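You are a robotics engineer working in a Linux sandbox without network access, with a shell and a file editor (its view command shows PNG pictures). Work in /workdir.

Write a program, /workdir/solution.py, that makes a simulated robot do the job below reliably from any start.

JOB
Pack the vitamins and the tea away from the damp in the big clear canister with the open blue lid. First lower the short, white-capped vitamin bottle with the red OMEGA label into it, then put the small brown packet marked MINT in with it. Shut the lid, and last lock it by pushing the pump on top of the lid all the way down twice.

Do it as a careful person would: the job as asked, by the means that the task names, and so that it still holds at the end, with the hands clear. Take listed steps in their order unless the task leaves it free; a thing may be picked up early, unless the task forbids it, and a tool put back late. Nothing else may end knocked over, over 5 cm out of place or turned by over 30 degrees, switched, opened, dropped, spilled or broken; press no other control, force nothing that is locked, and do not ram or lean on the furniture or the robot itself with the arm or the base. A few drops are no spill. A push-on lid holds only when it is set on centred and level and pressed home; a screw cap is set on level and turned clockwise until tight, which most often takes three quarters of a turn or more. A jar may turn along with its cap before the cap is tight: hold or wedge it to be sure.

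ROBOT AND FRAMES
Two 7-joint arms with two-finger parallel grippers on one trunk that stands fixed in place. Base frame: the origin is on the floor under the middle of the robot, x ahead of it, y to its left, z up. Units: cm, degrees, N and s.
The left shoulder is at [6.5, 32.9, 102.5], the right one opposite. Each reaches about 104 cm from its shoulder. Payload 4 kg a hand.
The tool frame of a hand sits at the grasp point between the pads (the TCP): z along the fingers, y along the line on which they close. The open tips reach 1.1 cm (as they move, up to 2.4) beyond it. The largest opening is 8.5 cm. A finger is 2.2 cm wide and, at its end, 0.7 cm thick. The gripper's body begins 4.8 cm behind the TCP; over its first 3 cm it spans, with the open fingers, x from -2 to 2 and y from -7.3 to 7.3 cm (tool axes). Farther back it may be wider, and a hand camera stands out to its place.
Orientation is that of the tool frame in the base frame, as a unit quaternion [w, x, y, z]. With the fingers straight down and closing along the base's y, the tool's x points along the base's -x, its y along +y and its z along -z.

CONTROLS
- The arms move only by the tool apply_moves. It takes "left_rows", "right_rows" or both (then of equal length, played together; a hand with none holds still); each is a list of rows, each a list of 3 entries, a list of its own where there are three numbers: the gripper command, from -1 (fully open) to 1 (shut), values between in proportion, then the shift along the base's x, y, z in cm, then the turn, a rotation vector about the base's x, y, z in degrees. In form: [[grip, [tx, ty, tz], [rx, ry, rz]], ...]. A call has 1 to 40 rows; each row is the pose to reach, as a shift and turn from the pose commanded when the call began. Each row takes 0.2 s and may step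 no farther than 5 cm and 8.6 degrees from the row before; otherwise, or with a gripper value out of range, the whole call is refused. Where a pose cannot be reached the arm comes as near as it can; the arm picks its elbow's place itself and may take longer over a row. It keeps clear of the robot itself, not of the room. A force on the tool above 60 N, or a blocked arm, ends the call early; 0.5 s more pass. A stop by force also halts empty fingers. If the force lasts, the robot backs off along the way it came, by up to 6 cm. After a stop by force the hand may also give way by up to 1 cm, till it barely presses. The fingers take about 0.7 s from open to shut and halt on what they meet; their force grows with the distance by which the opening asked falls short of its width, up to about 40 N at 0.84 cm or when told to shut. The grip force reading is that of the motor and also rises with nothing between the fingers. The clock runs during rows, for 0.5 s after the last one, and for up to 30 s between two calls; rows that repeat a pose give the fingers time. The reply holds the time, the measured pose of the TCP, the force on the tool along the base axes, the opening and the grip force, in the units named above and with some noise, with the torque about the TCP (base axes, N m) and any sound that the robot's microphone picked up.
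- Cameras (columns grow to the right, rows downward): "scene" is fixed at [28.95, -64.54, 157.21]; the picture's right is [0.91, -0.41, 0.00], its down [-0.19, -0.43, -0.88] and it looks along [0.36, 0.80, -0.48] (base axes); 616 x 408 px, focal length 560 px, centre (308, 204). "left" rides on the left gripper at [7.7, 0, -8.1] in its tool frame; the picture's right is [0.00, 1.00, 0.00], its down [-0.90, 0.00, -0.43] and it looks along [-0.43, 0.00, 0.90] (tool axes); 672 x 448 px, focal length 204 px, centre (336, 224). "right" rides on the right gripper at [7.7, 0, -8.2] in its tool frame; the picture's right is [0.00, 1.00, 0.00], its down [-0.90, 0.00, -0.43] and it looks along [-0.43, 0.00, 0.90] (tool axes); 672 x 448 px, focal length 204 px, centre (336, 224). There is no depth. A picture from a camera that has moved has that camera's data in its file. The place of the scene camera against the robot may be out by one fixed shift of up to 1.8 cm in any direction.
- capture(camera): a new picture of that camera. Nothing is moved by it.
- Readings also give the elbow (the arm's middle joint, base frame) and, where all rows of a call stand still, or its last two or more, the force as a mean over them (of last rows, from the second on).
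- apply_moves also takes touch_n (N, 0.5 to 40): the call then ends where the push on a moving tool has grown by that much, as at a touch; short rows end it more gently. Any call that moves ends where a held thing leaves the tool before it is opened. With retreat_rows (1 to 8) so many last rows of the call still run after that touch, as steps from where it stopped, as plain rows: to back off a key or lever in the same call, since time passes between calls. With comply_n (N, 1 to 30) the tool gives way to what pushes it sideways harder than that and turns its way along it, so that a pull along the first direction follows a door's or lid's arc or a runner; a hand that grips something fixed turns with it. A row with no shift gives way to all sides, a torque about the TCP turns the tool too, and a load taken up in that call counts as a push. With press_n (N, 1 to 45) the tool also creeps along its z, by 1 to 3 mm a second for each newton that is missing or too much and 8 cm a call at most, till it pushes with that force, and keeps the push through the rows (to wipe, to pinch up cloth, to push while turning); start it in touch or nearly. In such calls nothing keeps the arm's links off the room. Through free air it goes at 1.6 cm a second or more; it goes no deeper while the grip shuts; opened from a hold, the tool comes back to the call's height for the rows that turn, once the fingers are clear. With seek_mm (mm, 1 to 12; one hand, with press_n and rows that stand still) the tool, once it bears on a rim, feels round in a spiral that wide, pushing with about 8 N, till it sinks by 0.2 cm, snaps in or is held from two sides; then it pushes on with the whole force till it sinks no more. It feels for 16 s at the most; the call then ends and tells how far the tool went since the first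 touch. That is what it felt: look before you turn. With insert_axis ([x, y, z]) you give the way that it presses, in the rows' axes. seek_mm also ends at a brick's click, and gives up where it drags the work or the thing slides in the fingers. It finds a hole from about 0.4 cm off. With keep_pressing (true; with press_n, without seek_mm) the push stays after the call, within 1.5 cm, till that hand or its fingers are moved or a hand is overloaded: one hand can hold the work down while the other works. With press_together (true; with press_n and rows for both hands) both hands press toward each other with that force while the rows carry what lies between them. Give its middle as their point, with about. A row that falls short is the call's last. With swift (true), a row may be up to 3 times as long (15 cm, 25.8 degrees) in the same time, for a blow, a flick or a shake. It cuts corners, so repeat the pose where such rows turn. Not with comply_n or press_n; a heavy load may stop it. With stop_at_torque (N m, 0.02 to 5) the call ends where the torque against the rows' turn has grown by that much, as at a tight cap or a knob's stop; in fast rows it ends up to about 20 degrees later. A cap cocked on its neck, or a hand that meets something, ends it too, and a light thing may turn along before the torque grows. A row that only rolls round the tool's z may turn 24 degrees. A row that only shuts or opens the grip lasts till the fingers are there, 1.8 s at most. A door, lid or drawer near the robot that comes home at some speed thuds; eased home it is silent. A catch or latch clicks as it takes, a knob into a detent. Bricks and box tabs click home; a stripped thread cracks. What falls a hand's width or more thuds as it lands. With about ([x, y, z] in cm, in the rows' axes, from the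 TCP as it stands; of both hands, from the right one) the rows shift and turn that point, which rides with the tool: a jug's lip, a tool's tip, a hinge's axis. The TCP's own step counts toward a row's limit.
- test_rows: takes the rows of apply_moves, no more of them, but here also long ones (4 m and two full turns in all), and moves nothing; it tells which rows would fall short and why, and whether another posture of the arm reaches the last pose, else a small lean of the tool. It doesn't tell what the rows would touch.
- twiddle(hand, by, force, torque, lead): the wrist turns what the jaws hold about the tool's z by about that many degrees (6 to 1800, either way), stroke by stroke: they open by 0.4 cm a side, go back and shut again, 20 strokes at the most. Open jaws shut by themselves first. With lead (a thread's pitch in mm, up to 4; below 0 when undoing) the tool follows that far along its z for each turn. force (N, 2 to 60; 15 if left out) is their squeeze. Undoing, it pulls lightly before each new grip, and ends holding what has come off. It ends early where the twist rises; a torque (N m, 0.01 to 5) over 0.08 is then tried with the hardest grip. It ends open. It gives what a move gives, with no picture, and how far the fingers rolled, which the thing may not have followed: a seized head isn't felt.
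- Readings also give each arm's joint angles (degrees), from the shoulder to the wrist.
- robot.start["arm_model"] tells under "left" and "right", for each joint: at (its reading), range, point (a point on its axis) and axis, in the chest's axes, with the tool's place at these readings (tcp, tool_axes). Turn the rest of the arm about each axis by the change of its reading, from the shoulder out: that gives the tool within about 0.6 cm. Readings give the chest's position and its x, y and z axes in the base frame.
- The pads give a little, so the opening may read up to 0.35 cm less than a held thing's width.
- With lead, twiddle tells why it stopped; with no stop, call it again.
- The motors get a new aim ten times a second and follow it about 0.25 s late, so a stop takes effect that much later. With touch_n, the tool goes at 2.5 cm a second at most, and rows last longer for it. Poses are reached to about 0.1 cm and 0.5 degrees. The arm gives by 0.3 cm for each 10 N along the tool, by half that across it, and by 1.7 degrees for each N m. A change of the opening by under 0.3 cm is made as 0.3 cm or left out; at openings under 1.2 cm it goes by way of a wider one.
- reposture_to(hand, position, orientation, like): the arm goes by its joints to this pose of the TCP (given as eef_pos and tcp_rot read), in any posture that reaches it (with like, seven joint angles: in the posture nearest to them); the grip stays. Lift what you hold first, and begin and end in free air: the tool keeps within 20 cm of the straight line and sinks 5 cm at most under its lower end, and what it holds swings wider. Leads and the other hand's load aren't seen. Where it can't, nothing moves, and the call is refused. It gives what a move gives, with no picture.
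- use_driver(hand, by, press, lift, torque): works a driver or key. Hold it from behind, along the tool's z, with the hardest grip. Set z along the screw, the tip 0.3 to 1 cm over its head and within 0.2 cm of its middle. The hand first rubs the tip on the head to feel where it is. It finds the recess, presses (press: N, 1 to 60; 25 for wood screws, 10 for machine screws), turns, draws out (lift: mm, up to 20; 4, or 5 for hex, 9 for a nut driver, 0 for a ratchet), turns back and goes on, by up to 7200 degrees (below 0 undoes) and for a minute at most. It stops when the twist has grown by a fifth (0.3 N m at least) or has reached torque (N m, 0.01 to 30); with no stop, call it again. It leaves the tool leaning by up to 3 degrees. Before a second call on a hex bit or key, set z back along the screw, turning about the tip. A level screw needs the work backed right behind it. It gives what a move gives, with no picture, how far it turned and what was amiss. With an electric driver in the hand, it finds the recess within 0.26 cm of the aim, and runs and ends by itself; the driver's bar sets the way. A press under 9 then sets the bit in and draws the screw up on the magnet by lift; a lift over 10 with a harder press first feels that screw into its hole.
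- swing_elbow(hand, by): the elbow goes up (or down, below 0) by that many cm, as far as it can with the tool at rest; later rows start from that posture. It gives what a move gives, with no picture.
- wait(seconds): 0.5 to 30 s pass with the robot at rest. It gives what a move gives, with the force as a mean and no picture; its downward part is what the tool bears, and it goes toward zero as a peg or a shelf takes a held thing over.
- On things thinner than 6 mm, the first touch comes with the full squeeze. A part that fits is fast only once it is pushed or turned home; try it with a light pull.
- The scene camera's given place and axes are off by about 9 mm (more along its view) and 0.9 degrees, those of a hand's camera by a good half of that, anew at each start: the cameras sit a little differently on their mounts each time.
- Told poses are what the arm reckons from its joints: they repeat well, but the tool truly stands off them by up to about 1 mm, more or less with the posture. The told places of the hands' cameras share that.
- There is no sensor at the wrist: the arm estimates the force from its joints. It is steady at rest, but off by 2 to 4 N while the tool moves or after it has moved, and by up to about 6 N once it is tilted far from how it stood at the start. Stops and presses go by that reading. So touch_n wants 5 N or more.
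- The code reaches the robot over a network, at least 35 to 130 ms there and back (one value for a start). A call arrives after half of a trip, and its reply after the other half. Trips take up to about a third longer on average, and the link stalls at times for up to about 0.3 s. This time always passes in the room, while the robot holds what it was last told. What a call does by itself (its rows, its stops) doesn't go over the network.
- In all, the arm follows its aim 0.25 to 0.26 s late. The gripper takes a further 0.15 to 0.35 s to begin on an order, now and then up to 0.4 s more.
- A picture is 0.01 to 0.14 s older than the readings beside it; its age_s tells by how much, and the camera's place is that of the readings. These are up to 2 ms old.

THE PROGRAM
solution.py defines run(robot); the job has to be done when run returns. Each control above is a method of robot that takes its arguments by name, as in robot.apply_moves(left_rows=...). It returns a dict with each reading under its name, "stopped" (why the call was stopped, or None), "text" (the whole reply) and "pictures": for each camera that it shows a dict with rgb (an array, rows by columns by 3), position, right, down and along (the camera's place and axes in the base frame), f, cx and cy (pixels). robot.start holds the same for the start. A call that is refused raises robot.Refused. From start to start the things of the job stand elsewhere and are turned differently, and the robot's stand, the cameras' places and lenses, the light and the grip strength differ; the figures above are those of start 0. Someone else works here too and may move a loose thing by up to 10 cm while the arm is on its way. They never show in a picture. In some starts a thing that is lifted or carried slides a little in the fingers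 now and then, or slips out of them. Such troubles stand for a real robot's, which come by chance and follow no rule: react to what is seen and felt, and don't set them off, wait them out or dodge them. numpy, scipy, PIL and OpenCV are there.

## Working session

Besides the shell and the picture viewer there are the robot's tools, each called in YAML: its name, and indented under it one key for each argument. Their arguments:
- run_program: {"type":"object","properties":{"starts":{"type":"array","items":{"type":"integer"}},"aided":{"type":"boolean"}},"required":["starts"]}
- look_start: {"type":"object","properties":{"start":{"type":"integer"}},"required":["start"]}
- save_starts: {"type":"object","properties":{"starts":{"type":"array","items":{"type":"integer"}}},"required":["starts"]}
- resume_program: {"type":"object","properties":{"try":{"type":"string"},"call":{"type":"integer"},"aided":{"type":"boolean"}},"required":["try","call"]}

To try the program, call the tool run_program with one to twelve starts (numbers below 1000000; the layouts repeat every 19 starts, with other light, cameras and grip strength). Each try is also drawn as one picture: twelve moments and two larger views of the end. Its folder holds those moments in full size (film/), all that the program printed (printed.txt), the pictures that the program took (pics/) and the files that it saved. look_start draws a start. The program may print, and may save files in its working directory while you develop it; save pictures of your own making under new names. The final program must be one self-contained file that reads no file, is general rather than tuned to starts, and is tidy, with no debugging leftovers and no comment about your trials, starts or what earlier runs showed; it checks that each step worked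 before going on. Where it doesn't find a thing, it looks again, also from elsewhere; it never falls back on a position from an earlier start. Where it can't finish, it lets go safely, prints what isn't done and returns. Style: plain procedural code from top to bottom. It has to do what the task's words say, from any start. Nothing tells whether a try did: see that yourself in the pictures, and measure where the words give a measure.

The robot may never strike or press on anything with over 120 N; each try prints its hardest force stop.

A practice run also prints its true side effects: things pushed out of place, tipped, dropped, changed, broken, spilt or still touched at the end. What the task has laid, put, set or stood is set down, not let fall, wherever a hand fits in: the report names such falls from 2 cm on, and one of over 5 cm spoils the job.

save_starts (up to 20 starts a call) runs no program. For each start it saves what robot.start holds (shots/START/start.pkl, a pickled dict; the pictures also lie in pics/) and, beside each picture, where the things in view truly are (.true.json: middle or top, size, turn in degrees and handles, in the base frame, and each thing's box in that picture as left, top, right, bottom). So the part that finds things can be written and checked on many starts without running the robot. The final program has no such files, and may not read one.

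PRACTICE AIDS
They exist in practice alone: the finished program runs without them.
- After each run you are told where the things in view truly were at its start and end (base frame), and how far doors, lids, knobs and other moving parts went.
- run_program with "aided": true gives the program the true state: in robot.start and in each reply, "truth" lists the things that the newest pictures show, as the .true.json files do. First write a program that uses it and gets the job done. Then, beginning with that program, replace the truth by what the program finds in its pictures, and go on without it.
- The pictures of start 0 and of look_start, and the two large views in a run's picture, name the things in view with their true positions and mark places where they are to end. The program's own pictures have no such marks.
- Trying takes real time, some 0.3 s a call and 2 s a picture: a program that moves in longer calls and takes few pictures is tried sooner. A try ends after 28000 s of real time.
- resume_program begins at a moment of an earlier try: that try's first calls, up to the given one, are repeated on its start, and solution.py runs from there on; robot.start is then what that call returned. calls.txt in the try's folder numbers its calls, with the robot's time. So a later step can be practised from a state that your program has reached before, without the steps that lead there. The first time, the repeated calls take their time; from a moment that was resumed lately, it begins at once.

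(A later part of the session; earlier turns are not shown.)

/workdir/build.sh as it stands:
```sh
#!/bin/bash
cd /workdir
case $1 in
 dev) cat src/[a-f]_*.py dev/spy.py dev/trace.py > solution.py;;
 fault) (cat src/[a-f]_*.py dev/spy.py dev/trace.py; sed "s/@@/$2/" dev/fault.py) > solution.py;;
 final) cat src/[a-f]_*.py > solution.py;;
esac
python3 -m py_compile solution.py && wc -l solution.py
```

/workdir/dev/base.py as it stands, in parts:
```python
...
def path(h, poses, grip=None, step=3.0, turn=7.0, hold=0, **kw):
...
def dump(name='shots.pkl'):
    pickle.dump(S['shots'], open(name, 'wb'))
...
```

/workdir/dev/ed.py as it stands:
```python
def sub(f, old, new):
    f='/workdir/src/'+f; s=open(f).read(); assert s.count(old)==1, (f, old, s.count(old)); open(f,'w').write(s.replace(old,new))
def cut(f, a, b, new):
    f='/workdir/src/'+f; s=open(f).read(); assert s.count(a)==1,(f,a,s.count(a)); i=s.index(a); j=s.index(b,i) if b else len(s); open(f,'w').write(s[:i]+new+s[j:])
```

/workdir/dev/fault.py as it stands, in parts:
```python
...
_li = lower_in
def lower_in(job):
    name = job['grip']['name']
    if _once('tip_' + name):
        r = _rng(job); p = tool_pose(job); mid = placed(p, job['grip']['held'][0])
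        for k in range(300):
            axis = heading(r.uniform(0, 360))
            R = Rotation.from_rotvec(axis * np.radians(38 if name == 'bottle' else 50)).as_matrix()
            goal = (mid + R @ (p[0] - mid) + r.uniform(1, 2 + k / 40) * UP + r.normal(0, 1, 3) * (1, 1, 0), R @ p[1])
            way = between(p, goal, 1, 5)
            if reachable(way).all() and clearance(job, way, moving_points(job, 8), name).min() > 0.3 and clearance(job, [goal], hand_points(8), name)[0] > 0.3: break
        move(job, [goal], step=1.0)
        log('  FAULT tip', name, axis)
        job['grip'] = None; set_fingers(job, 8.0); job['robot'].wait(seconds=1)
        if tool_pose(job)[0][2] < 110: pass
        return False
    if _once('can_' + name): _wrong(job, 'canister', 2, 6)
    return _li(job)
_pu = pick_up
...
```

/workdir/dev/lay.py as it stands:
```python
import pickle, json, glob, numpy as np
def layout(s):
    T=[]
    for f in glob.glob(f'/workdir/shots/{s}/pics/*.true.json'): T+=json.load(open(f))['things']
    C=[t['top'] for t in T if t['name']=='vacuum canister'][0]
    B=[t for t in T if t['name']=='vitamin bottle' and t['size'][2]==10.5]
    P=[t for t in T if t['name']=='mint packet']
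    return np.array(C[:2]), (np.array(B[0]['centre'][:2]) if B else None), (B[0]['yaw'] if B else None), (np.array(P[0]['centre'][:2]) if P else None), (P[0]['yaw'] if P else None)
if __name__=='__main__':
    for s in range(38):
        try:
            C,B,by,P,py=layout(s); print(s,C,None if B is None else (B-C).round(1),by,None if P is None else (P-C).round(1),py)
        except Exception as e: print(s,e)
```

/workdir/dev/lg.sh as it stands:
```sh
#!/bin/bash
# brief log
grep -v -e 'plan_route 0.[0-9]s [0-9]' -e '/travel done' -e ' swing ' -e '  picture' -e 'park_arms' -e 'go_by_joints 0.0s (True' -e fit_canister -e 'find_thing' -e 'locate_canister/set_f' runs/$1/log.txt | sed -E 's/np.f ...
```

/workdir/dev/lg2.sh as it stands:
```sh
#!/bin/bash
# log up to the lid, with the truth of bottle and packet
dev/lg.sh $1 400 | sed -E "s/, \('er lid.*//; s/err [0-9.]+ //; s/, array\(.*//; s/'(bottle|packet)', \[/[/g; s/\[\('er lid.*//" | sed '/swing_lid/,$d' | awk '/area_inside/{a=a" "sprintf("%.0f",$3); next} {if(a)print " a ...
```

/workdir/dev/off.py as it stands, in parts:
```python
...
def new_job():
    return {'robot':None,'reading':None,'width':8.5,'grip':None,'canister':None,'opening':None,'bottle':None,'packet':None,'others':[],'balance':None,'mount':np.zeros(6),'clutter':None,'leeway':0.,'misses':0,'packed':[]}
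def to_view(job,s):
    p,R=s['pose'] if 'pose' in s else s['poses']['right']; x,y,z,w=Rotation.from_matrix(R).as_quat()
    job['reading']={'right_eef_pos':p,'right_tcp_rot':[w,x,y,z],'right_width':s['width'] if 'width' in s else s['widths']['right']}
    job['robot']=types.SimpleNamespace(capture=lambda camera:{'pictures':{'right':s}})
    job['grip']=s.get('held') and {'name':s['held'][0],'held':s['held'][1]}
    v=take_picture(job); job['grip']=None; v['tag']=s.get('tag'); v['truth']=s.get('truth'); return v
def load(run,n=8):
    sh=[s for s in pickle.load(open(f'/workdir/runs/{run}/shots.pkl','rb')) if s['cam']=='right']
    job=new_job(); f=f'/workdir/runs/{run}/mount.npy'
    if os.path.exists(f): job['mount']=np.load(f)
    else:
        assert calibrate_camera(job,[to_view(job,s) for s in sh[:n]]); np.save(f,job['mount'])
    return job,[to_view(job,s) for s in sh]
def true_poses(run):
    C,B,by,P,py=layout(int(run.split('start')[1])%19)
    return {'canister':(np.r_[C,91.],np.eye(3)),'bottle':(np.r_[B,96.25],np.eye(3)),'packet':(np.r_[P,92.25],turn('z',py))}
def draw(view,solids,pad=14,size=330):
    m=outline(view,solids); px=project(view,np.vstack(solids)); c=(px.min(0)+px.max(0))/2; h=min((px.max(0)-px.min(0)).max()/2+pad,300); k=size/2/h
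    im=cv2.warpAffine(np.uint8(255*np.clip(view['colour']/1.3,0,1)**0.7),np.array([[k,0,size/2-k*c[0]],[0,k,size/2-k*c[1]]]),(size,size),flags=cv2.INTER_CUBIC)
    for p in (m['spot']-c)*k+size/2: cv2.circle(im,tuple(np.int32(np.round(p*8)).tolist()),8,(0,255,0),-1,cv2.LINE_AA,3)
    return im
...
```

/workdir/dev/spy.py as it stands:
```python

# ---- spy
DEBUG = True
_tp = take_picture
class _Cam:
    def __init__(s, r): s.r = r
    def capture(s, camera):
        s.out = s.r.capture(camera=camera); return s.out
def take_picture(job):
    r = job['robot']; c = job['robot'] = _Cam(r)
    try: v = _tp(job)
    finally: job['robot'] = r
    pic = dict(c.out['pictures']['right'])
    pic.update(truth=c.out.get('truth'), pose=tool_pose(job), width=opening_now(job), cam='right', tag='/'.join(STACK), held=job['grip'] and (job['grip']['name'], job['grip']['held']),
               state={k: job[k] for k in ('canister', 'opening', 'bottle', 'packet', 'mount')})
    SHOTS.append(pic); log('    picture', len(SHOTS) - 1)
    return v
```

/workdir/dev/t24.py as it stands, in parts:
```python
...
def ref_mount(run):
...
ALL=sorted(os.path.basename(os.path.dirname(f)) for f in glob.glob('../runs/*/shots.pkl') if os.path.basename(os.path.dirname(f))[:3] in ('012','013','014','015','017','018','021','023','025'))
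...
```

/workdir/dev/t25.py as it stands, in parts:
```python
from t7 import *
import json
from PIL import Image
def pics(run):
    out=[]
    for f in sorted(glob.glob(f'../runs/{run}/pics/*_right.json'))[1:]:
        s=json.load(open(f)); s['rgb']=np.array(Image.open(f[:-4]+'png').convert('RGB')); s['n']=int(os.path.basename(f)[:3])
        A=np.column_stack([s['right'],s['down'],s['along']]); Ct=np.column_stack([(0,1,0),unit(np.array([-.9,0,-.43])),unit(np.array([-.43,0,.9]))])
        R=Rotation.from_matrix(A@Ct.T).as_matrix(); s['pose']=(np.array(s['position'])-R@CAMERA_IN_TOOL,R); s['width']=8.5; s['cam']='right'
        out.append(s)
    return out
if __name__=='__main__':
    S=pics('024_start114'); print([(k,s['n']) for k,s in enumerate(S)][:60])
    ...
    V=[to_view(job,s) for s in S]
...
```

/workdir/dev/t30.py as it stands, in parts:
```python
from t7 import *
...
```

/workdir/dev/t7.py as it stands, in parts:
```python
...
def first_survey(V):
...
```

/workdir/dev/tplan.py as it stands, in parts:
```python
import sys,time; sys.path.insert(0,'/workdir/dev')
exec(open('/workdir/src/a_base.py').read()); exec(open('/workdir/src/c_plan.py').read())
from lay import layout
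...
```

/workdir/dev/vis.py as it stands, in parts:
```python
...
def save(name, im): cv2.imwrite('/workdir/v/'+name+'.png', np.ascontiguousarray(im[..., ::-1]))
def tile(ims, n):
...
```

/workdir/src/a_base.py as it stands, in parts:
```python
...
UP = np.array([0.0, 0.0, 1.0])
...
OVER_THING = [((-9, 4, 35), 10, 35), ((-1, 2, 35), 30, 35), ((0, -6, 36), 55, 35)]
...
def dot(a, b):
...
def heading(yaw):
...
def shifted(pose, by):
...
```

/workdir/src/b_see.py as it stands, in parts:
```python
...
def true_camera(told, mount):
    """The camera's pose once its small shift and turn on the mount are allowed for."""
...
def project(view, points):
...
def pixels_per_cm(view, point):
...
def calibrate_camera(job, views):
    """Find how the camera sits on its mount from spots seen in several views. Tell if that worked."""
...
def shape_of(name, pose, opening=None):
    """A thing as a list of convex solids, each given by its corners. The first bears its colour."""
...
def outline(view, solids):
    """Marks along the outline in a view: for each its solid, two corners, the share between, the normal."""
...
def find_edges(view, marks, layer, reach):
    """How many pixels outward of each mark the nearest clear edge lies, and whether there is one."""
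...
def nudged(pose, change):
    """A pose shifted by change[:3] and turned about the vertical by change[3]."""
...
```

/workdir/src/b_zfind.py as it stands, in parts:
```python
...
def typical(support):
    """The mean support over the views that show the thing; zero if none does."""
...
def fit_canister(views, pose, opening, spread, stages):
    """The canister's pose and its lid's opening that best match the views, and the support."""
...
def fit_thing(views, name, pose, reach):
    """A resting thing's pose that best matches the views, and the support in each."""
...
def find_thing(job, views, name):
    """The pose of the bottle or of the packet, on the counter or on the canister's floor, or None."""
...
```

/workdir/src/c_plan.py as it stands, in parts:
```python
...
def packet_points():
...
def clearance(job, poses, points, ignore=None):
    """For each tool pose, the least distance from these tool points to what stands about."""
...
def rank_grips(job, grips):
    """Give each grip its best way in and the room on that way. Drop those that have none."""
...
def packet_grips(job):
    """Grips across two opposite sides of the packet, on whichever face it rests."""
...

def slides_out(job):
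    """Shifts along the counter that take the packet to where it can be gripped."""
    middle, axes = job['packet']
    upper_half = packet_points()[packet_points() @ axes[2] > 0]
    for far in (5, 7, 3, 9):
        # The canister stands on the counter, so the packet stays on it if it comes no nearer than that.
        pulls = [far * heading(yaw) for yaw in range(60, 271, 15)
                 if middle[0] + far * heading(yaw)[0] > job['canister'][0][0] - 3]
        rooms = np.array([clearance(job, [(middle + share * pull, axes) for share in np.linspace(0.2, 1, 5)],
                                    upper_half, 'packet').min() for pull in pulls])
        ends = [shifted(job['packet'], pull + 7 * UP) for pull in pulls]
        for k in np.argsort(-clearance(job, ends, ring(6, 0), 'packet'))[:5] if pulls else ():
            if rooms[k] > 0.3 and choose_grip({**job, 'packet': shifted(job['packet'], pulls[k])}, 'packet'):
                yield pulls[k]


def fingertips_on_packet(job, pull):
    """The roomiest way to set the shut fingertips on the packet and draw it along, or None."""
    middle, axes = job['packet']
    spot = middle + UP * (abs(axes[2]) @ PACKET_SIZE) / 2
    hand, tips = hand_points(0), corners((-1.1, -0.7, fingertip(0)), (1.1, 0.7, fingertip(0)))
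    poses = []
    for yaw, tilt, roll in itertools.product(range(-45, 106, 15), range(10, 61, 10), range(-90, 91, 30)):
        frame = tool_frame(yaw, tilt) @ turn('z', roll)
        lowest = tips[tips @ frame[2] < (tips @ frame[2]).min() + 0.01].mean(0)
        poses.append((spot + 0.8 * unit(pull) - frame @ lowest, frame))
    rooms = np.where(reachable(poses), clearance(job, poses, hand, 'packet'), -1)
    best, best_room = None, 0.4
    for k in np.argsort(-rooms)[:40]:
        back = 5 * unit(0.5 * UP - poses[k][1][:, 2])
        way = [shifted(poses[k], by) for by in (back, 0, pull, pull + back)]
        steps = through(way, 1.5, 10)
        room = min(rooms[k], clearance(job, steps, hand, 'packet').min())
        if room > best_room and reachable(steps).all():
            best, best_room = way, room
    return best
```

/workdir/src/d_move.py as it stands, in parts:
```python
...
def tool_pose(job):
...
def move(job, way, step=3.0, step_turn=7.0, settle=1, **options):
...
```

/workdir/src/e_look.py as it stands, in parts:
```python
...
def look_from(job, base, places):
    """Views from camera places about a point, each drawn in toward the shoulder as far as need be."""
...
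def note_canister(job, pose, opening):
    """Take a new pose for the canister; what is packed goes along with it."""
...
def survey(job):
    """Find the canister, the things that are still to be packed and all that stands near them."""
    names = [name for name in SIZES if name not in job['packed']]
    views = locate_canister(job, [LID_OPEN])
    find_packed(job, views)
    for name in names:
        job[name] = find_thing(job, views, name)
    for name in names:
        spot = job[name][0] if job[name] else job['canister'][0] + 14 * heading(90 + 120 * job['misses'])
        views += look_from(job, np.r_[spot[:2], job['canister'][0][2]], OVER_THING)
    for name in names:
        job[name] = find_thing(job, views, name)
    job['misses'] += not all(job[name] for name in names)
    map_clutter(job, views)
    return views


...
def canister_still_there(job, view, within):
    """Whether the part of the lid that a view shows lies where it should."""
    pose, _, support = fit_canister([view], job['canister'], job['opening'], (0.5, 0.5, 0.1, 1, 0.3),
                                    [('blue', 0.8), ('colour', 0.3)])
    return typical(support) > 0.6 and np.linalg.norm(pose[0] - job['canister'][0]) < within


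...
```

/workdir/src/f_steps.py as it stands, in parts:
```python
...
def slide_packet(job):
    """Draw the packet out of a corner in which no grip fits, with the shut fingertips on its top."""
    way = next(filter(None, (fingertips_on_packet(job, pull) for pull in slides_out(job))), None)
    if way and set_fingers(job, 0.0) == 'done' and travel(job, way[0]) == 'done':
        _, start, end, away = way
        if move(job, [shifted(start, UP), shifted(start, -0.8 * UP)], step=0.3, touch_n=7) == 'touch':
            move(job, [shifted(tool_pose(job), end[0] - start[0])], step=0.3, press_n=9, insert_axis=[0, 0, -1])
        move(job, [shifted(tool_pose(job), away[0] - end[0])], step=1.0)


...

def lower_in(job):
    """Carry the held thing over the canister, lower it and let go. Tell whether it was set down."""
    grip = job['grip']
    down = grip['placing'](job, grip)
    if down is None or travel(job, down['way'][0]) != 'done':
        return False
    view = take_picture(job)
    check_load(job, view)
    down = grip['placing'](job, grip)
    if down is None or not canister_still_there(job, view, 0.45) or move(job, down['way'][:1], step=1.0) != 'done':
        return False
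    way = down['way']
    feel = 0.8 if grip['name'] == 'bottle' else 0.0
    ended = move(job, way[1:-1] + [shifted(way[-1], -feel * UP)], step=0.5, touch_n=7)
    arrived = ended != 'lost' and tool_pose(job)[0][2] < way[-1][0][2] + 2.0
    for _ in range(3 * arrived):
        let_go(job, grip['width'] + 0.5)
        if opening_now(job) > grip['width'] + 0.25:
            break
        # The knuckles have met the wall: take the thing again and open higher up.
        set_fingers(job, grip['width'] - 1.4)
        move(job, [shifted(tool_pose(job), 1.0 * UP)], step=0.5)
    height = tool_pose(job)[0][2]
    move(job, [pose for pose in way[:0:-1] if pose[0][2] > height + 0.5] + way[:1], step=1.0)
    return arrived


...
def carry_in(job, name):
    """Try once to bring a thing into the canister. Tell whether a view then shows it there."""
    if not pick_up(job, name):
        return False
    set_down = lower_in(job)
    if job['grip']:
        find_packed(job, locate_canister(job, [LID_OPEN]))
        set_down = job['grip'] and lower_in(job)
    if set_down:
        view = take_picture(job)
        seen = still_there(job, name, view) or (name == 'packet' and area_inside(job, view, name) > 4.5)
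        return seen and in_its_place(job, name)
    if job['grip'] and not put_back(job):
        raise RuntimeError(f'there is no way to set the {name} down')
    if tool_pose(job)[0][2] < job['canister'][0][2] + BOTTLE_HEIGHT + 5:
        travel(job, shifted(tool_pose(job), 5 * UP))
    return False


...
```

```bash
cd /workdir && dev/lg2.sh 026_start114 230 | grep -v 'locate_canister' | head -40; grep -A3 'slide_packet/set' runs/026_start114/log.txt | cut -c1-400 | head -12
```

```text
 survey 7.7s [([64.59, -3.09, 91.1], -1, 1.0), ([64.7, 0.55, 96.71], 4, 1.0), ([73.19, 7.38, 92.33], 162, 1.0), (98.8)
 choose_grip 0.1s None
 choose_grip 0.1s None
 choose_grip 0.1s None
 choose_grip 0.1s None
 choose_grip 0.2s None
 choose_grip 0.3s ('packet', 'y55 t22', (0, 20, 1, 9), 'room 0.26')
 159.7 slide_packet/set_fingers done 3 [ 66.9 -2.65 116.02] y55 t35 F [0.5, 0.1, 0.2] w 0.0 25.1 [([64.6, 0.8, 96.6], 0), ([73.1, 7.7, 92.2], 0)
 169.9 pick_up/slide_packet done 21 [71.69 7.37 95.81] y-81 t40 F [-0.4, -1.5, 8.4] w 0.0 25.3 [([64.6, 0.8, 96.6], 0), ([73.1, 7.7, 92.2], 0)
 171.7 pick_up/slide_packet done 6 [69.5 7.96 99.84] y-81 t40 F [0.8, -0.4, 0.7] w 0.0 25.0 [([64.6, 0.8, 96.6], 0), ([72.9, 7.6, 92.2], 0)
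 slide_packet 0.7s None
 pick_up 1.3s False
 survey 4.8s [([64.5, -3.3, 91.3], 0, 1.0), ([64.66, 0.54, 97.0], 7, 1.0), ([72.97, 7.34, 92.51], 161, 1.0), (100.1)
 choose_grip 0.1s None
 choose_grip 0.1s None
 choose_grip 0.1s None
 choose_grip 0.1s None
 choose_grip 0.1s None
 choose_grip 0.3s ('packet', 'y83 t13', (0, 10, 1, 9), 'room 0.27')
 210.3 slide_packet/set_fingers done 3 [ 66.64 -2.67 116.23] y55 t35 F [1.3, 0.5, 0.9] w 0.0 25.1 [([64.6, 0.8, 96.6], 0), ([72.9, 7.6, 92.2], 0)
 220.5 pick_up/slide_packet done 21 [71.47 7.11 95.83] y-81 t40 F [0.3, -0.5, 4.8] w 0.0 25.2 [([64.6, 0.8, 96.6], 0), ([72.9, 7.7, 92.2], 0)
 222.5 pick_up/slide_packet done 7 [ 69.25 7.75 100.03] y-81 t40 F [0.0, -0.3, -0.1] w 0.0 25.0 [([64.6, 0.8, 96.6], 0), ([72.8, 7.6, 92.2], 0)
 slide_packet 0.7s None
 pick_up 1.3s False
 survey 5.3s [([64.54, -3.21, 91.33], 0, 1.0), ([64.66, 0.53, 97.02], 10, 1.0), ([72.89, 7.34, 92.52], 161, 1.0), (99.7)
 choose_grip 0.1s None
 choose_grip 0.1s None
 choose_grip 0.1s None
 choose_grip 0.1s None
 choose_grip 0.3s ('packet', 'y83 t13', (0, 10, 1, 9), 'room 0.29')
 260.1 slide_packet/set_fingers done 3 [ 66.62 -2.7 116.19] y55 t35 F [-0.6, 1.0, 0.8] w 0.0 22.8 [([64.6, 0.8, 96.6], 0), ([72.8, 7.6, 92.2], 0)
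 270.6 pick_up/slide_packet done 22 [71.41 7.13 95.84] y-81 t40 F [1.0, -1.3, 5.2] w 0.0 22.5 [([64.6, 0.8, 96.6], 0), ([72.8, 7.7, 92.2], 0)
 272.5 pick_up/slide_packet done 7 [69.19 7.69 99.99] y-81 t40 F [1.1, 0.1, 1.5] w 0.0 23.1 [([64.6, 0.8, 96.6], 0), ([72.8, 7.6, 92.2], 0)
 slide_packet 0.6s None
 pick_up 1.2s False
 survey 4.5s [([64.54, -3.27, 91.32], 0, 1.0), ([64.66, 0.52, 97.01], 10, 1.0), ([72.82, 7.34, 92.51], 161, 1.0), (99.9)
 choose_grip 0.1s None
 choose_grip 0.1s None
 choose_grip 0.1s None
 choose_grip 0.1s None
 159.7 slide_packet/set_fingers done 3 [ 66.9   -2.65 116.02] y55 t35 err 0.01 F [0.5, 0.1, 0.2] w 0.0 25.1 q [ 11  32 -13  53 -14  66  37]   [('bottle', [64.6, 0.8, 96.6], 0), ('packet', [73.1, 7.7, 92.2], 0), ('er lid', 100.0, ''), ('r pump', -0.0, '')]
    plan_route 0.1s 3
 165.2 slide_packet/travel done 24 [ 69.53   7.96 100.54] y-81 t40 err 0.06 F [1.4, -0.9, 2.0] w 0.0 25.1 q [  60   54   39   48    2   60 -117]   [('bottle', [64.6, 0.8, 96.6], 0), ('packet', [73.1, 7.7, 92.2], 0), ('er lid', 100.0, ''), ('r pump', -0.0, '')]
 169.9 pick_up/slide_packet done 21 [71.69  7.37 95.81] y-81 t40 err 0.47 F [-0.4, -1.5, 8.4] w 0.0 25.3 q [  58   58   38   50    2   54 -118]   [('bottle', [64.6, 0.8, 96.6], 0), ('packet', [73.1, 7.7, 92.2], 0), ('er lid', 100.0, ''), ('r pump', -0.0, '')]
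--
 210.3 slide_packet/set_fingers done 3 [ 66.64  -2.67 116.23] y55 t35 err 0.01 F [1.3, 0.5, 0.9] w 0.0 25.1 q [  4  34 -29  53  -1  66  31]   [('bottle', [64.6, 0.8, 96.6], 0), ('packet', [72.9, 7.6, 92.2], 0), ('er lid', 100.0, ''), ('r pump', -0.0, '')]
    plan_route 0.1s 3
 215.8 slide_packet/travel done 24 [ 69.17   7.72 100.75] y-81 t40 err 0.05 F [1.0, -0.6, 1.5] w 0.0 24.8 q [  55   51   25   49   16   61 -123]   [('bottle', [64.6, 0.8, 96.6], 0), ('packet', [72.9, 7.6, 92.2], 0), ('er lid', 100.0, ''), ('r pump', -0.0, '')]
 220.5 pick_up/slide_packet done 21 [71.47  7.11 95.83] y-81 t40 err 0.32 F [0.3, -0.5, 4.8] w 0.0 25.2 q [  54   55   25   50   16   55 -124]   [('bottle', [64.6, 0.8, 96.6], 0), ('packet', [72.9, 7.7, 92.2], 0), ('er lid', 100.0, ''), ('r pump', -0.0, '')]
--
 260.1 slide_packet/set_fingers done 3 [ 66.62  -2.7  116.19] y55 t35 err 0.01 F [-0.6, 1.0, 0.8] w 0.0 22.8 q [  4  34 -30  53  -1  66  30]   [('bottle', [64.6, 0.8, 96.6], 0), ('packet', [72.8, 7.6, 92.2], 0), ('er lid', 100.0, ''), ('r pump', -0.0, '')]
    plan_route 0.1s 3
```

```bash
cd /workdir/dev && python3 - <<'EOF'
from ed import *
cut('c_plan.py', "def slides_out(job):", "def fingertips_on_packet", '''def slides_out(job):
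    """Shifts along the counter after which there is room to grip the packet, the best first."""
    middle, axes = job['packet']
    upper_half = packet_points()[packet_points() @ axes[2] > 0]
    slides = []
    for far, yaw in itertools.product((3, 5, 7, 9), range(60, 271, 15)):
        pull = far * heading(yaw)
        way = [(middle + share * pull, axes) for share in np.linspace(0.2, 1, 5)]
        on_counter = way[-1][0][0] > job['canister'][0][0] - 3  # about as far from its edge as the canister
        if on_counter and clearance(job, way, upper_half, 'packet').min() > 0.3:
            after = {**job, 'packet': way[-1]}
            rooms = [grip['room'] - grip['cost'] / 2 for grip in rank_grips(after, packet_grips(after))]
            slides += [(min(max(rooms), 1.5) - far / 20, pull)] if rooms else []
    return [pull for _, pull in sorted(slides, key=lambda slide: -slide[0])]


''')
cut('f_steps.py', "        if move(job, [shifted(start, UP), shifted", "        move(job, [shifted(tool_pose(job), away", '''        move(job, [shifted(start, UP), shifted(start, -0.6 * UP)], step=0.3, touch_n=8)
        if tool_pose(job)[0][2] < start[0][2] + 0.6:
            move(job, [shifted(tool_pose(job), end[0] - start[0])], step=0.3, press_n=9, insert_axis=[0, 0, -1])
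''')
EOF
python3 t30.py; cd .. && ./build.sh fault skip_bottle
```

```text
[64.5 -3. ] [ 8.6 10.5] 1 [-8.69  2.33] room 0.69 dir -15 tilt 40 cam -81 True True True 4.9s
[64.5 -3. ] [ 6.04 13.07] 1 [-7.  0.] room 1.30 dir 0 tilt 60 cam 74 True True True 5.8s
[64.5 -3. ] [ 7.88 11.94] 1 [-8.69  2.33] room 0.94 dir -15 tilt 30 cam -78 True True True 6.0s
[64.5 -3. ] [ 9.44 16.79] 3 [-2.6 -1.5] room 0.47 dir 15 tilt 40 cam -51 True True True 4.9s
[64.5 -3. ] [ 5.43 11.03] 1 [-6.76  1.81] room 1.23 dir -15 tilt 40 cam -81 True True True 4.9s
[64.5 -3. ] [ 7.32 11.03] 1 [-8.69  2.33] room 1.22 dir -15 tilt 40 cam -81 True True True 4.8s
[64.5 -3. ] [ 7.25 10.38] 1 [-8.69  2.33] room 0.87 dir 0 tilt 20 cam 90 True True True 4.9s
[64.5 -8. ] [ 6.41 10.08] 1 [-7.79  4.5 ] room 1.37 dir -30 tilt 30 cam -93 True True True 5.4s
[64.5 -8. ] [ 6.05 11.09] 1 [-8.69  2.33] room 1.24 dir -15 tilt 20 cam 47 True True True 5.1s
[64.5 -8. ] [ 7.38 13.3 ] 1 [-9.  0.] room 1.11 dir 0 tilt 40 cam -66 True True True 5.8s
[59.5 -3. ] [8.22 9.96] 1 [-7.79  4.5 ] room 0.89 dir -30 tilt 30 cam -93 True True True 5.2s
[59.5 -3. ] [ 4.92 11.04] 1 [-6.06  3.5 ] room 1.82 dir -30 tilt 20 cam -92 True True True 5.9s
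[59.5 -3. ] [ 7.85 12.25] 1 [-8.69  2.33] room 0.83 dir -15 tilt 30 cam -78 True True True 6.9s
[59.5 -3. ] [8.7  9.19] 1 [-7.79  4.5 ] room 0.92 dir -30 tilt 30 cam -93 True True True 4.9s
[59.5 -3. ] [ 8.14 10.91] 1 [-8.69  2.33] room 0.86 dir -15 tilt 30 cam -78 True True True 5.2s
[59.5 -3. ] [ 6.43 10.72] 1 [-8.69  2.33] room 0.92 dir -15 tilt 20 cam 47 True True True 4.8s
[64.5 -3. ] [ 3.5  14.43] 1 [-3.  0.] room 2.70 dir 0 tilt 60 cam 90 True True True 3.8s
[59.5 -8. ] [5.04 9.85] 1 [-6.06  3.5 ] room 1.33 dir -15 tilt 10 cam -105 True True True 7.6s
[59.5 -8. ] [ 6.23 10.53] 1 [-6.76  1.81] room 1.57 dir -30 tilt 20 cam -92 True True True 7.1s
[59.5 -8. ] [7.87 9.71] 1 [-8.69  2.33] room 1.12 dir -30 tilt 20 cam -92 True True True 6.5s
[64.5 -3. ] [ 1.76 12.08] 1 [-4.33  2.5 ] room 3.14 dir -15 tilt 60 cam -64 True True True 3.2s
1489 solution.py
```

resume_program:
  try: "024_start114"
  call: 54
  aided: true

```text
start 114: the program ran to its end; ended at 297 s after 92 calls; force stops 0; side effects: none; picture: runs/027_start114/film.png
truly, at the start (base frame, cm): vitamin bottle middle [76.8, 20.9, 96.2], turned 94.0 degrees; vacuum canister top [64.5, -3.0, 91.5], turned -90.0 degrees; mint packet middle [65.3, 10.1, 92.2], turned -19.0 degrees; vacuum canister lid middle [74.5, -3.0, 111.5], turned to 100.0 degrees (shut 0.0, open 100.0); vacuum canister pump middle [81.6, -3.0, 110.0], slid to -0.0 (shut 0.0, open 2.5); vitamin bottle middle [60.2, 35.5, 97.5], turned -40.0 degrees; throat spray bottle middle [61.5, 30.0, 98.2], turned -40.0 degrees; fridge magnet middle [54.1, 55.5, 105.0], turned -90.0 degrees; fridge magnet middle [54.1, 58.0, 120.6], turned -90.0 degrees; vitamin bottle middle [64.0, 23.5, 97.7], turned -40.0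 degrees; fridge magnet middle [54.1, 61.1, 115.4], turned -90.0 degrees; hob power key middle [65.1, -34.8, 91.6], slid to -0.0 (shut 0.0, open 0.2); fridge magnet middle [54.1, 63.6, 105.0], turned -90.0 degrees; hob minus key middle [65.1, -38.8, 91.6], slid to -0.0 (shut 0.0, open 0.2); fridge magnet middle [54.1, 53.8, 89.0], turned -90.0 degrees; hob plus key middle [65.1, -42.8, 91.6], slid to -0.0 (shut 0.0, open 0.2)
truly, at the end (base frame, cm): vitamin bottle middle [64.6, 0.8, 96.6], turned 149.0 degrees; vacuum canister top [64.5, -3.0, 91.5], turned -90.0 degrees; mint packet middle [64.5, -5.0, 92.6], turned -92.0 degrees; vacuum canister lid middle [64.2, -3.0, 103.1], turned to -0.0 degrees (shut 0.0, open 100.0); vacuum canister pump middle [64.5, -3.0, 110.3], slid to -0.0 (shut 0.0, open 2.5); vacuum canister air release key middle [64.5, -7.5, 103.6], slid to -0.0 (shut 0.0, open 0.2); fridge magnet middle [54.1, 58.0, 120.6], turned -90.0 degrees; fridge magnet middle [54.1, 61.1, 115.4], turned -90.0 degrees; fridge magnet middle [54.1, 55.5, 105.0], turned -90.0 degrees; fridge magnet middle [54.1, 64.9, 121.2], turned -90.0 degrees; fridge magnet middle [54.1, 63.6, 105.0], turned -90.0 degrees; fridge magnet middle [54.1, 68.3, 113.8], turned -90.0 degrees; fridge magnet middle [54.1, 70.1, 121.1], turned -90.0 degrees; vacuum canister middle [65.3, -3.0, 96.9], turned -90.0 degrees; fridge magnet middle [54.1, 70.4, 105.0], turned -90.0 degrees; fridge magnet middle [54.1, 65.4, 97.0], turned -90.0 degrees
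truly, parts that move: vacuum canister lid turns from 0 (shut) to 100 (open) degrees: 100 at the start, -0 to 100 on the way, -0 at the end; vacuum canister pump slides from 0 (shut) to 25 (open) mm: -0 at the start, -0 to 25 on the way, -0 at the end; hob power key slides from 0 (shut) to 2 (open) mm: -0 at the start, -0 to -0 on the way, -0 at the end; hob minus key slides from 0 (shut) to 2 (open) mm: -0 at the start, -0 to -0 on the way, -0 at the end; hob plus key slides from 0 (shut) to 2 (open) mm: -0 at the start, -0 to -0 on the way, -0 at the end; corner unit drawer slides from 0 (shut) to 450 (open) mm: 0 at the start, 0 to 0 on the way, 0 at the end; soda maker seal slides from 0 (shut) to 12 (open) mm: 0 at the start, 0 to 0 on the way, 0 at the end; soda maker button slides from 0 (shut) to 8 (open) mm: -0 at the start, -0 to -0 on the way, -0 at the end
Done: both things are packed, the lid is shut and the pump went down twice.
```

```bash
cd /workdir && dev/lg2.sh 027_start114 200 | grep -v 'locate_canister' | head -40
```

```text
 survey 6.3s [([64.45, -3.13, 91.0], 0, 1.0), ([64.54, 0.66, 96.63], 9, 1.0), ([73.07, 7.42, 92.21], 161, 1.0), (99.6)
 choose_grip 0.1s None
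 choose_grip 0.1s None
 choose_grip 0.1s None
 choose_grip 0.1s None
 162.1 slide_packet/set_fingers done 3 [ 66.76 -2.61 115.98] y55 t35 F [0.5, 0.7, 0.7] w 0.0 25.1 [([64.6, 0.8, 96.6], 0), ([73.1, 7.7, 92.2], 0)
 172.4 pick_up/slide_packet done 21 [71.46 7.21 95.81] y-81 t41 F [-1.4, -1.4, 6.0] w 0.0 25.1 [([64.6, 0.8, 96.6], 0), ([73.1, 7.7, 92.2], 0)
 179.3 pick_up/slide_packet done 32 [62.91 9.65 95.8 ] y-81 t41 F [1.7, 0.1, 8.4] w 0.0 24.7 [([64.6, 0.8, 96.6], 0), ([64.7, 10.0, 92.2], 0)
 181.2 pick_up/slide_packet done 7 [60.58 10.15 99.68] y-81 t40 F [1.0, 0.2, 0.6] w 0.0 24.9 [([64.6, 0.8, 96.6], 0), ([64.4, 9.9, 92.2], 0)
 slide_packet 4.1s None
 pick_up 4.6s False
 survey 3.7s [([64.42, -3.18, 91.13], 0, 1.0), ([64.54, 0.63, 96.77], 35, 1.0), ([64.43, 9.67, 92.26], 155, 1.0), (99.9)
 choose_grip 0.6s ('packet', 'y-25 t40', (1, 40, -1, 0), 'room 0.91')
 still_there 0.0s ('packet', True, ([64.26, 9.91, 92.29], 155, 1.0))
 219.7 pick_up done 5 [58.34 12.67 98.79] y-25 t40 F [1.2, -0.6, 0.6] w 6.25 0.1 [([64.6, 0.8, 96.6], 0), ([64.4, 9.9, 92.2], 0)
 223.2 pick_up done 15 [62.21 10.84 93.78] y-25 t40 F [-1.0, -0.6, 1.1] w 6.25 0.0 [([64.6, 0.8, 96.6], 0), ([64.4, 9.9, 92.2], 0)
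 224.8 pick_up/set_fingers done 3 [62.19 10.85 93.82] y-25 t40 F [-0.8, -0.8, 1.1] w 4.88 30.7 [([64.6, 0.8, 96.6], 0), ([64.4, 9.8, 92.3], 0)
 226.1 pick_up done 4 [62.18 10.83 95.35] y-25 t40 F [0.2, -0.6, 0.2] w 4.88 30.9 [([64.6, 0.8, 96.6], 0), ([64.4, 9.8, 93.8], 0)
 pick_up 0.7s True
 canister_still_there 0.0s True
 233.4 lower_in done 2 [ 64.41 -4.67 109.43] y-93 t11 F [-0.2, 0.0, 1.5] w 4.88 30.9 [([64.6, 0.8, 96.6], 0), ([64.9, -5.5, 106.8], 41)
 239.2 lower_in done 26 [64.4 -4.79 97. ] y-92 t6 F [0.9, -0.4, 0.8] w 4.88 31.0 [([64.6, 0.8, 96.6], 0), ([64.4, -5.9, 94.4], 34)
 240.7 lower_in/set_fingers done 3 [64.41 -4.79 97. ] y-92 t6 F [0.9, -0.4, 1.0] w 5.6 0.0 [([64.6, 0.8, 96.6], 0), ([64.5, -5.0, 92.6], 0)
 244.4 lower_in done 16 [ 64.36 -4.71 109.44] y-92 t10 F [0.3, -0.1, 0.5] w 5.6 0.1 [([64.6, 0.8, 96.6], 0), ([64.5, -5.0, 92.6], 0)
 lower_in 0.4s True
 still_there 0.0s ('packet', True, ([64.31, -6.29, 94.43], 86, 0.83))
 canister_still_there 0.0s True
```

```bash
cd /workdir/dev && cat > t31.py <<'EOF'
from t24 import *
def joint(views, pose, opening, mount, spread_m, stages=(('colour',0.4),('colour',0.2))):
    spread=np.r_[3,3,3,10,3,spread_m]; change=np.zeros(11)
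    solids_at=lambda c: shape_of('canister',nudged(pose,c),opening+c[4])
    for layer,reach in stages:
        solids=solids_at(change); M=[]
        for v in views:
            v['pose']=true_camera(v['told'],mount+change[5:])
            marks,scale=outline(v,solids),pixels_per_cm(v,solids[0].mean(0))
            if len(marks['spot'])<8: continue
            off,found=find_edges(v,marks,layer,max(reach*scale,2.))
            marks['edge']=marks['spot']+off[:,None]*marks['normal']
            M.append((v,{k:x[found] for k,x in marks.items()},0.3+0.2*reach*scale))
        def res(c):
            P=np.vstack(solids_at(c)); out=[]
            for v,k,noise in M:
                w=dict(v,pose=true_camera(v['told'],mount+c[5:]))
                a,b=project(w,P[k['a']]),project(w,P[k['b']])
                out.append(dot(a+k['share']*(b-a)-k['edge'],k['normal'])/noise)
            out=np.concatenate(out); return np.r_[np.sign(out)*np.sqrt(np.log1p(out**2)),c/spread]
        change=least_squares(res,change,x_scale=spread,ftol=1e-4,max_nfev=12).x
    return mount+change[5:]
def score(job,V,T,m,n):
    for v in V: v['pose']=true_camera(v['told'],m)
    S=first_survey(V)[:13]
    pose,op,sup=fit_canister(S[:n],T['canister'],100.,(3,3,3,10,3),[('blue',1),('colour',.4),('colour',.2)])
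    e=[*(pose[0]-T['canister'][0]),op-100]
    for name in ('bottle','packet'):
        p,_=fit_thing(S,name,(T[name][0]+(0,0,e[2]),T[name][1]),.7); e+=list((p[0]-T[name][0])[:2])
    d=[np.linalg.norm(fit_canister([v],pose,op,(.5,.5,.1,1,.3),[('blue',.8),('colour',.3)])[0][0]-pose[0]) for v in [v for v in V if v['tag']=='lower_in'][:2]]
    return e+[max(d+[0])]
R={}
for run in ALL[int(sys.argv[1])::2]:
    job,V=load(run,7); T=true_poses(run); S=first_survey(V)[:13]; m7=job['mount'].copy()
    f=f'/workdir/runs/{run}/m13.npy'
    if not os.path.exists(f): calibrate_camera(job,S); np.save(f,job['mount'])
    m13=np.load(f)
    def J(m,n,s):
        for v in S: v['pose']=true_camera(v['told'],m)
        pose,op,_=fit_canister(S[:n],T['canister'],100.,(3,3,3,10,3),[('blue',1),('colour',.4)])
        return joint(S[:n],pose,op,m,np.full(6,s))
    for k,(m,n) in {'sift7':(m7,7),'sift13':(m13,7),'sift13/13':(m13,13),'j7.03':(J(m7,7,.03),7),'j7.1':(J(m7,7,.1),7),'j13.03':(J(m13,13,.03),13),'j13.1':(J(m13,13,.1),13),'ref':(ref_mount(run),7)}.items():
        R.setdefault(k,{})[run]=score(job,V,T,m,n)
pickle.dump(R,open(f'/tmp/R{sys.argv[1]}.pkl','wb'))
EOF
export OMP_NUM_THREADS=1; (timeout 570 python3 t31.py 0 & timeout 570 python3 t31.py 1; wait); cat > t32.py <<'EOF'
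import pickle,numpy as np
np.set_printoptions(precision=2,suppress=True,linewidth=200)
A,B=(pickle.load(open(f'/tmp/R{k}.pkl','rb')) for k in (0,1))
print('can xyz open | bottle xy | packet xy | check')
for k in A:
    E=np.array(list({**A[k],**B[k]}.values())); print('%-10s'%k,'mean',E.mean(0),'sd',E.std(0),'max',abs(E).max(0))
EOF
python3 t32.py
```

```text
bash:  7043 Killed                     timeout 570 python3 t31.py 1
Traceback (most recent call last):
  File "/workdir/dev/t32.py", line 3, in <module>
    A,B=(pickle.load(open(f'/tmp/R{k}.pkl','rb')) for k in (0,1))
    ^^^
  File "/workdir/dev/t32.py", line 3, in <genexpr>
    A,B=(pickle.load(open(f'/tmp/R{k}.pkl','rb')) for k in (0,1))
                     ~~~~^^^^^^^^^^^^^^^^^^^^^^^
FileNotFoundError: [Errno 2] No such file or directory: '/tmp/R1.pkl'
```

```bash
cd /workdir/dev && sed -i 's/def load(run,n=8):/def load(run,n=8,most=30):/; s/return job,\[to_view(job,s) for s in sh\]/return job,[to_view(job,s) for s in sh[:most]]/' off.py && export OMP_NUM_THREADS=1; timeout 570 python3 t31.py 1; python3 t32.py
```

```text
can xyz open | bottle xy | packet xy | check
sift7      mean [ 0.    0.02 -0.05 -0.35 -0.06 -0.02  0.02 -0.03  0.12] sd [0.11 0.11 0.13 0.49 0.11 0.13 0.12 0.11 0.09] max [0.26 0.25 0.31 1.95 0.29 0.31 0.31 0.31 0.45]
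sift13     mean [-0.01  0.02 -0.04 -0.31 -0.07 -0.01  0.01 -0.03  0.11] sd [0.11 0.11 0.1  0.47 0.1  0.13 0.12 0.11 0.07] max [0.26 0.26 0.27 1.95 0.3  0.29 0.28 0.28 0.28]
sift13/13  mean [-0.02  0.02 -0.03 -0.1  -0.07 -0.01  0.01 -0.03  0.11] sd [0.12 0.11 0.09 0.5  0.11 0.13 0.12 0.11 0.07] max [0.26 0.26 0.26 1.95 0.31 0.28 0.28 0.28 0.28]
j7.03      mean [ 0.01  0.01 -0.04 -0.36 -0.05 -0.01  0.03 -0.02  0.1 ] sd [0.1  0.11 0.11 0.46 0.1  0.13 0.1  0.11 0.07] max [0.26 0.23 0.26 1.94 0.27 0.29 0.24 0.24 0.27]
j7.1       mean [ 0.01  0.01 -0.01 -0.42 -0.04 -0.02  0.03 -0.01  0.1 ] sd [0.1  0.1  0.09 0.45 0.1  0.13 0.1  0.11 0.07] max [0.26 0.23 0.28 1.98 0.26 0.3  0.24 0.23 0.27]
j13.03     mean [-0.01  0.01 -0.02 -0.15 -0.06 -0.01  0.02 -0.02  0.09] sd [0.11 0.1  0.09 0.47 0.1  0.12 0.1  0.11 0.07] max [0.26 0.24 0.27 1.94 0.28 0.27 0.23 0.26 0.27]
j13.1      mean [-0.01  0.01  0.04 -0.23 -0.05 -0.02  0.03 -0.01  0.09] sd [0.1  0.1  0.09 0.47 0.1  0.12 0.1  0.1  0.07] max [0.26 0.24 0.22 1.98 0.28 0.29 0.23 0.23 0.27]
ref        mean [ 0.01  0.02  0.   -0.39 -0.05 -0.01  0.02 -0.01  0.13] sd [0.05 0.05 0.04 0.51 0.06 0.04 0.04 0.03 0.07] max [0.23 0.15 0.1  1.93 0.25 0.13 0.11 0.08 0.3 ]
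```

```bash
cd /workdir && grep -h -B1 canister_still_there runs/01[2-8]*/log.txt | grep fit_canister | sed -E 's/.*array\(\[(.*)\]\).*/\1/' | sort -n | head -12 | tr '\n' ' '; echo; grep 'still_there.*False' runs/01[2-8]*/log.txt | cut -c1-140 | head -20; cd dev; cat > t33.py <<'EOF'
from t25 import *
run='024_start120'; S=pics(run); job=new_job(); calibrate_camera(job,[to_view(job,s) for s in S[:7]]); V=[to_view(job,s) for s in S]
T=true_poses(run); job['canister']=T['canister']; job['opening']=100
job['packet']=find_thing(job,V[:13],'packet'); ims=[]
for k in (15,16,17,18,19,26,27,28,29):
    p,s=fit_thing([V[k]],'packet',job['packet'],.6); print(k,S[k]['n'],S[k]['position'],p[0],s)
    ims.append(draw(V[k],shape_of('packet',p),pad=25))
save('a',tile(ims,5))
EOF
python3 t33.py
```

```text
0.74 0.74 0.74 0.74 0.75 0.78 0.78 0.79 0.8 0.81 0.81 0.81 
runs/014_start77/log.txt:    still_there 0.0s ('packet', False, ([64.8, -9.83, 93.75], 10, 0.83))
runs/014_start79/log.txt:    still_there 0.0s ('packet', False, ([59.83, -5.13, 94.29], -170, 0.45))
runs/014_start82/log.txt:    canister_still_there 0.0s False
runs/014_start85/log.txt:    still_there 0.0s ('packet', False, ([60.01, -5.41, 93.39], 10, 0.97))
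runs/015_start87/log.txt:    canister_still_there 0.0s False
runs/015_start89/log.txt:    still_there 0.0s ('packet', False, ([64.28, -5.62, 94.12], -91, 0.99))
runs/015_start90/log.txt:    still_there 0.0s ('packet', False, ([60.06, -10.71, 94.24], -77, 0.9))
runs/015_start92/log.txt:    still_there 0.0s ('packet', False, ([54.99, -10.53, 94.21], 101, 1.0))
runs/015_start94/log.txt:    still_there 0.0s ('packet', False, ([65.03, -10.33, 94.22], -81, 0.91))
runs/017_start105/log.txt:    still_there 0.0s ('packet', False, ([59.52, -14.88, 94.35], 3, 0.97))
runs/017_start106/log.txt:    still_there 0.0s ('packet', False, ([59.55, -10.26, 94.14], -89, 0.91))
runs/017_start107/log.txt:    still_there 0.0s ('packet', False, ([54.71, -10.55, 94.36], -92, 0.9))
runs/017_start108/log.txt:    still_there 0.0s ('packet', False, ([64.48, -5.5, 94.3], 89, 0.9))
runs/017_start109/log.txt:    still_there 0.0s ('packet', False, ([60.11, -10.68, 94.25], -79, 0.9))
runs/017_start110/log.txt:    still_there 0.0s ('packet', False, ([54.53, -10.78, 94.23], 91, 0.97))
runs/017_start111/log.txt:    still_there 0.0s ('packet', False, ([54.24, -10.76, 94.62], 90, 0.99))
runs/018_start0/log.txt:    still_there 0.0s ('packet', False, ([64.39, -5.24, 94.21], 90, 0.83))
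runs/018_start10/log.txt:    still_there 0.0s ('packet', False, ([59.41, -15.05, 94.26], -178, 0.9))
runs/018_start6/log.txt:    still_there 0.0s ('packet', False, ([59.44, -9.86, 94.24], -1, 0.92))
15 58 [59.66, -2.83, 124.45] [56.13  5.8  91.99] [0.85]
16 62 [32.04, -9.02, 130.9] [56.06  5.78 91.98] [0.98]
17 65 [41.64, -14.26, 126.63] [56.05  5.78 91.98] [0.98]
18 69 [49.69, -16.28, 123.61] [56.11  5.79 91.97] [0.73]
19 71 [55.65, -11.28, 123.64] [56.12  5.79 91.98] [0.86]
26 91 [47.24, 9.78, 125.67] [56.08  5.8  91.98] [0.77]
27 94 [55.21, 7.8, 125.65] [56.08  5.84 91.98] [0.94]
28 96 [56.14, -0.21, 126.67] [56.09  5.85 91.97] [0.83]
29 99 [54.04, 5.84, 109.75] [56.05  5.89 91.99] [0.85]
```

```bash
cd /workdir/dev && python3 - <<'EOF'
from ed import *
sub('e_look.py', '''        views += look_from(job, np.r_[spot[:2], job['canister'][0][2]], OVER_THING)
''', '''        views += look_from(job, np.r_[spot[:2], job['canister'][0][2]], OVER_THING)
    if calibrate_camera(job, views):
        pose, opening, _ = fit_canister(views, job['canister'], job['opening'], (1, 1, 1, 5, 3),
                                        [('colour', 0.4), ('colour', 0.2)])
        note_canister(job, pose, opening)
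''')
sub('e_look.py', '''    """Whether the part of the lid that a view shows lies where it should."""''', '''    """Whether the part of the lid that a view shows, if any, lies where it should."""''')
sub('e_look.py', '''    return typical(support) > 0.6 and np.linalg.norm(pose[0] - job['canister'][0]) < within
''', '''    return np.isnan(support[0]) or (support[0] > 0.6 and np.linalg.norm(pose[0] - job['canister'][0]) < within)
''')
sub('f_steps.py', '''def lower_in(job):
    """Carry the held thing over the canister, lower it and let go. Tell whether it was set down."""
''', '''def lower_in(job, tolerance):
    """Carry the held thing over the canister, lower it and let go. Tell whether it was set down."""
''')
sub('f_steps.py', '''    if down is None or not canister_still_there(job, view, 0.45) or move(job, down['way'][:1], step=1.0) != 'done':
        return False
    way = down['way']
''', '''    if down is None or not canister_still_there(job, view, tolerance):
        return False
    way = down['way']
    if move(job, way[:1], step=1.0) != 'done':
        return False
''')
sub('f_steps.py', "    set_down = lower_in(job)\n", "    set_down = lower_in(job, tolerance=0.45)\n")
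sub('f_steps.py', "        set_down = job['grip'] and lower_in(job)\n", "        set_down = job['grip'] and lower_in(job, tolerance=1.0)\n")
s=open('fault.py').read().replace("def lower_in(job):","def lower_in(job, tolerance):").replace("return _li(job)","return _li(job, tolerance)"); open('fault.py','w').write(s)
EOF
cd .. && sed -n '/^def survey/,/^def still/p' src/e_look.py
```

```text
def survey(job):
    """Find the canister, the things that are still to be packed and all that stands near them."""
    names = [name for name in SIZES if name not in job['packed']]
    views = locate_canister(job, [LID_OPEN])
    find_packed(job, views)
    for name in names:
        job[name] = find_thing(job, views, name)
    for name in names:
        spot = job[name][0] if job[name] else job['canister'][0] + 14 * heading(90 + 120 * job['misses'])
        views += look_from(job, np.r_[spot[:2], job['canister'][0][2]], OVER_THING)
    if calibrate_camera(job, views):
        pose, opening, _ = fit_canister(views, job['canister'], job['opening'], (1, 1, 1, 5, 3),
                                        [('colour', 0.4), ('colour', 0.2)])
        note_canister(job, pose, opening)
    for name in names:
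        job[name] = find_thing(job, views, name)
    job['misses'] += not all(job[name] for name in names)
    map_clutter(job, views)
    return views


def still_there(job, name, view):
```

```bash
cd /workdir && ./build.sh fault "move_packet can_packet"
```

```text
1495 solution.py
```

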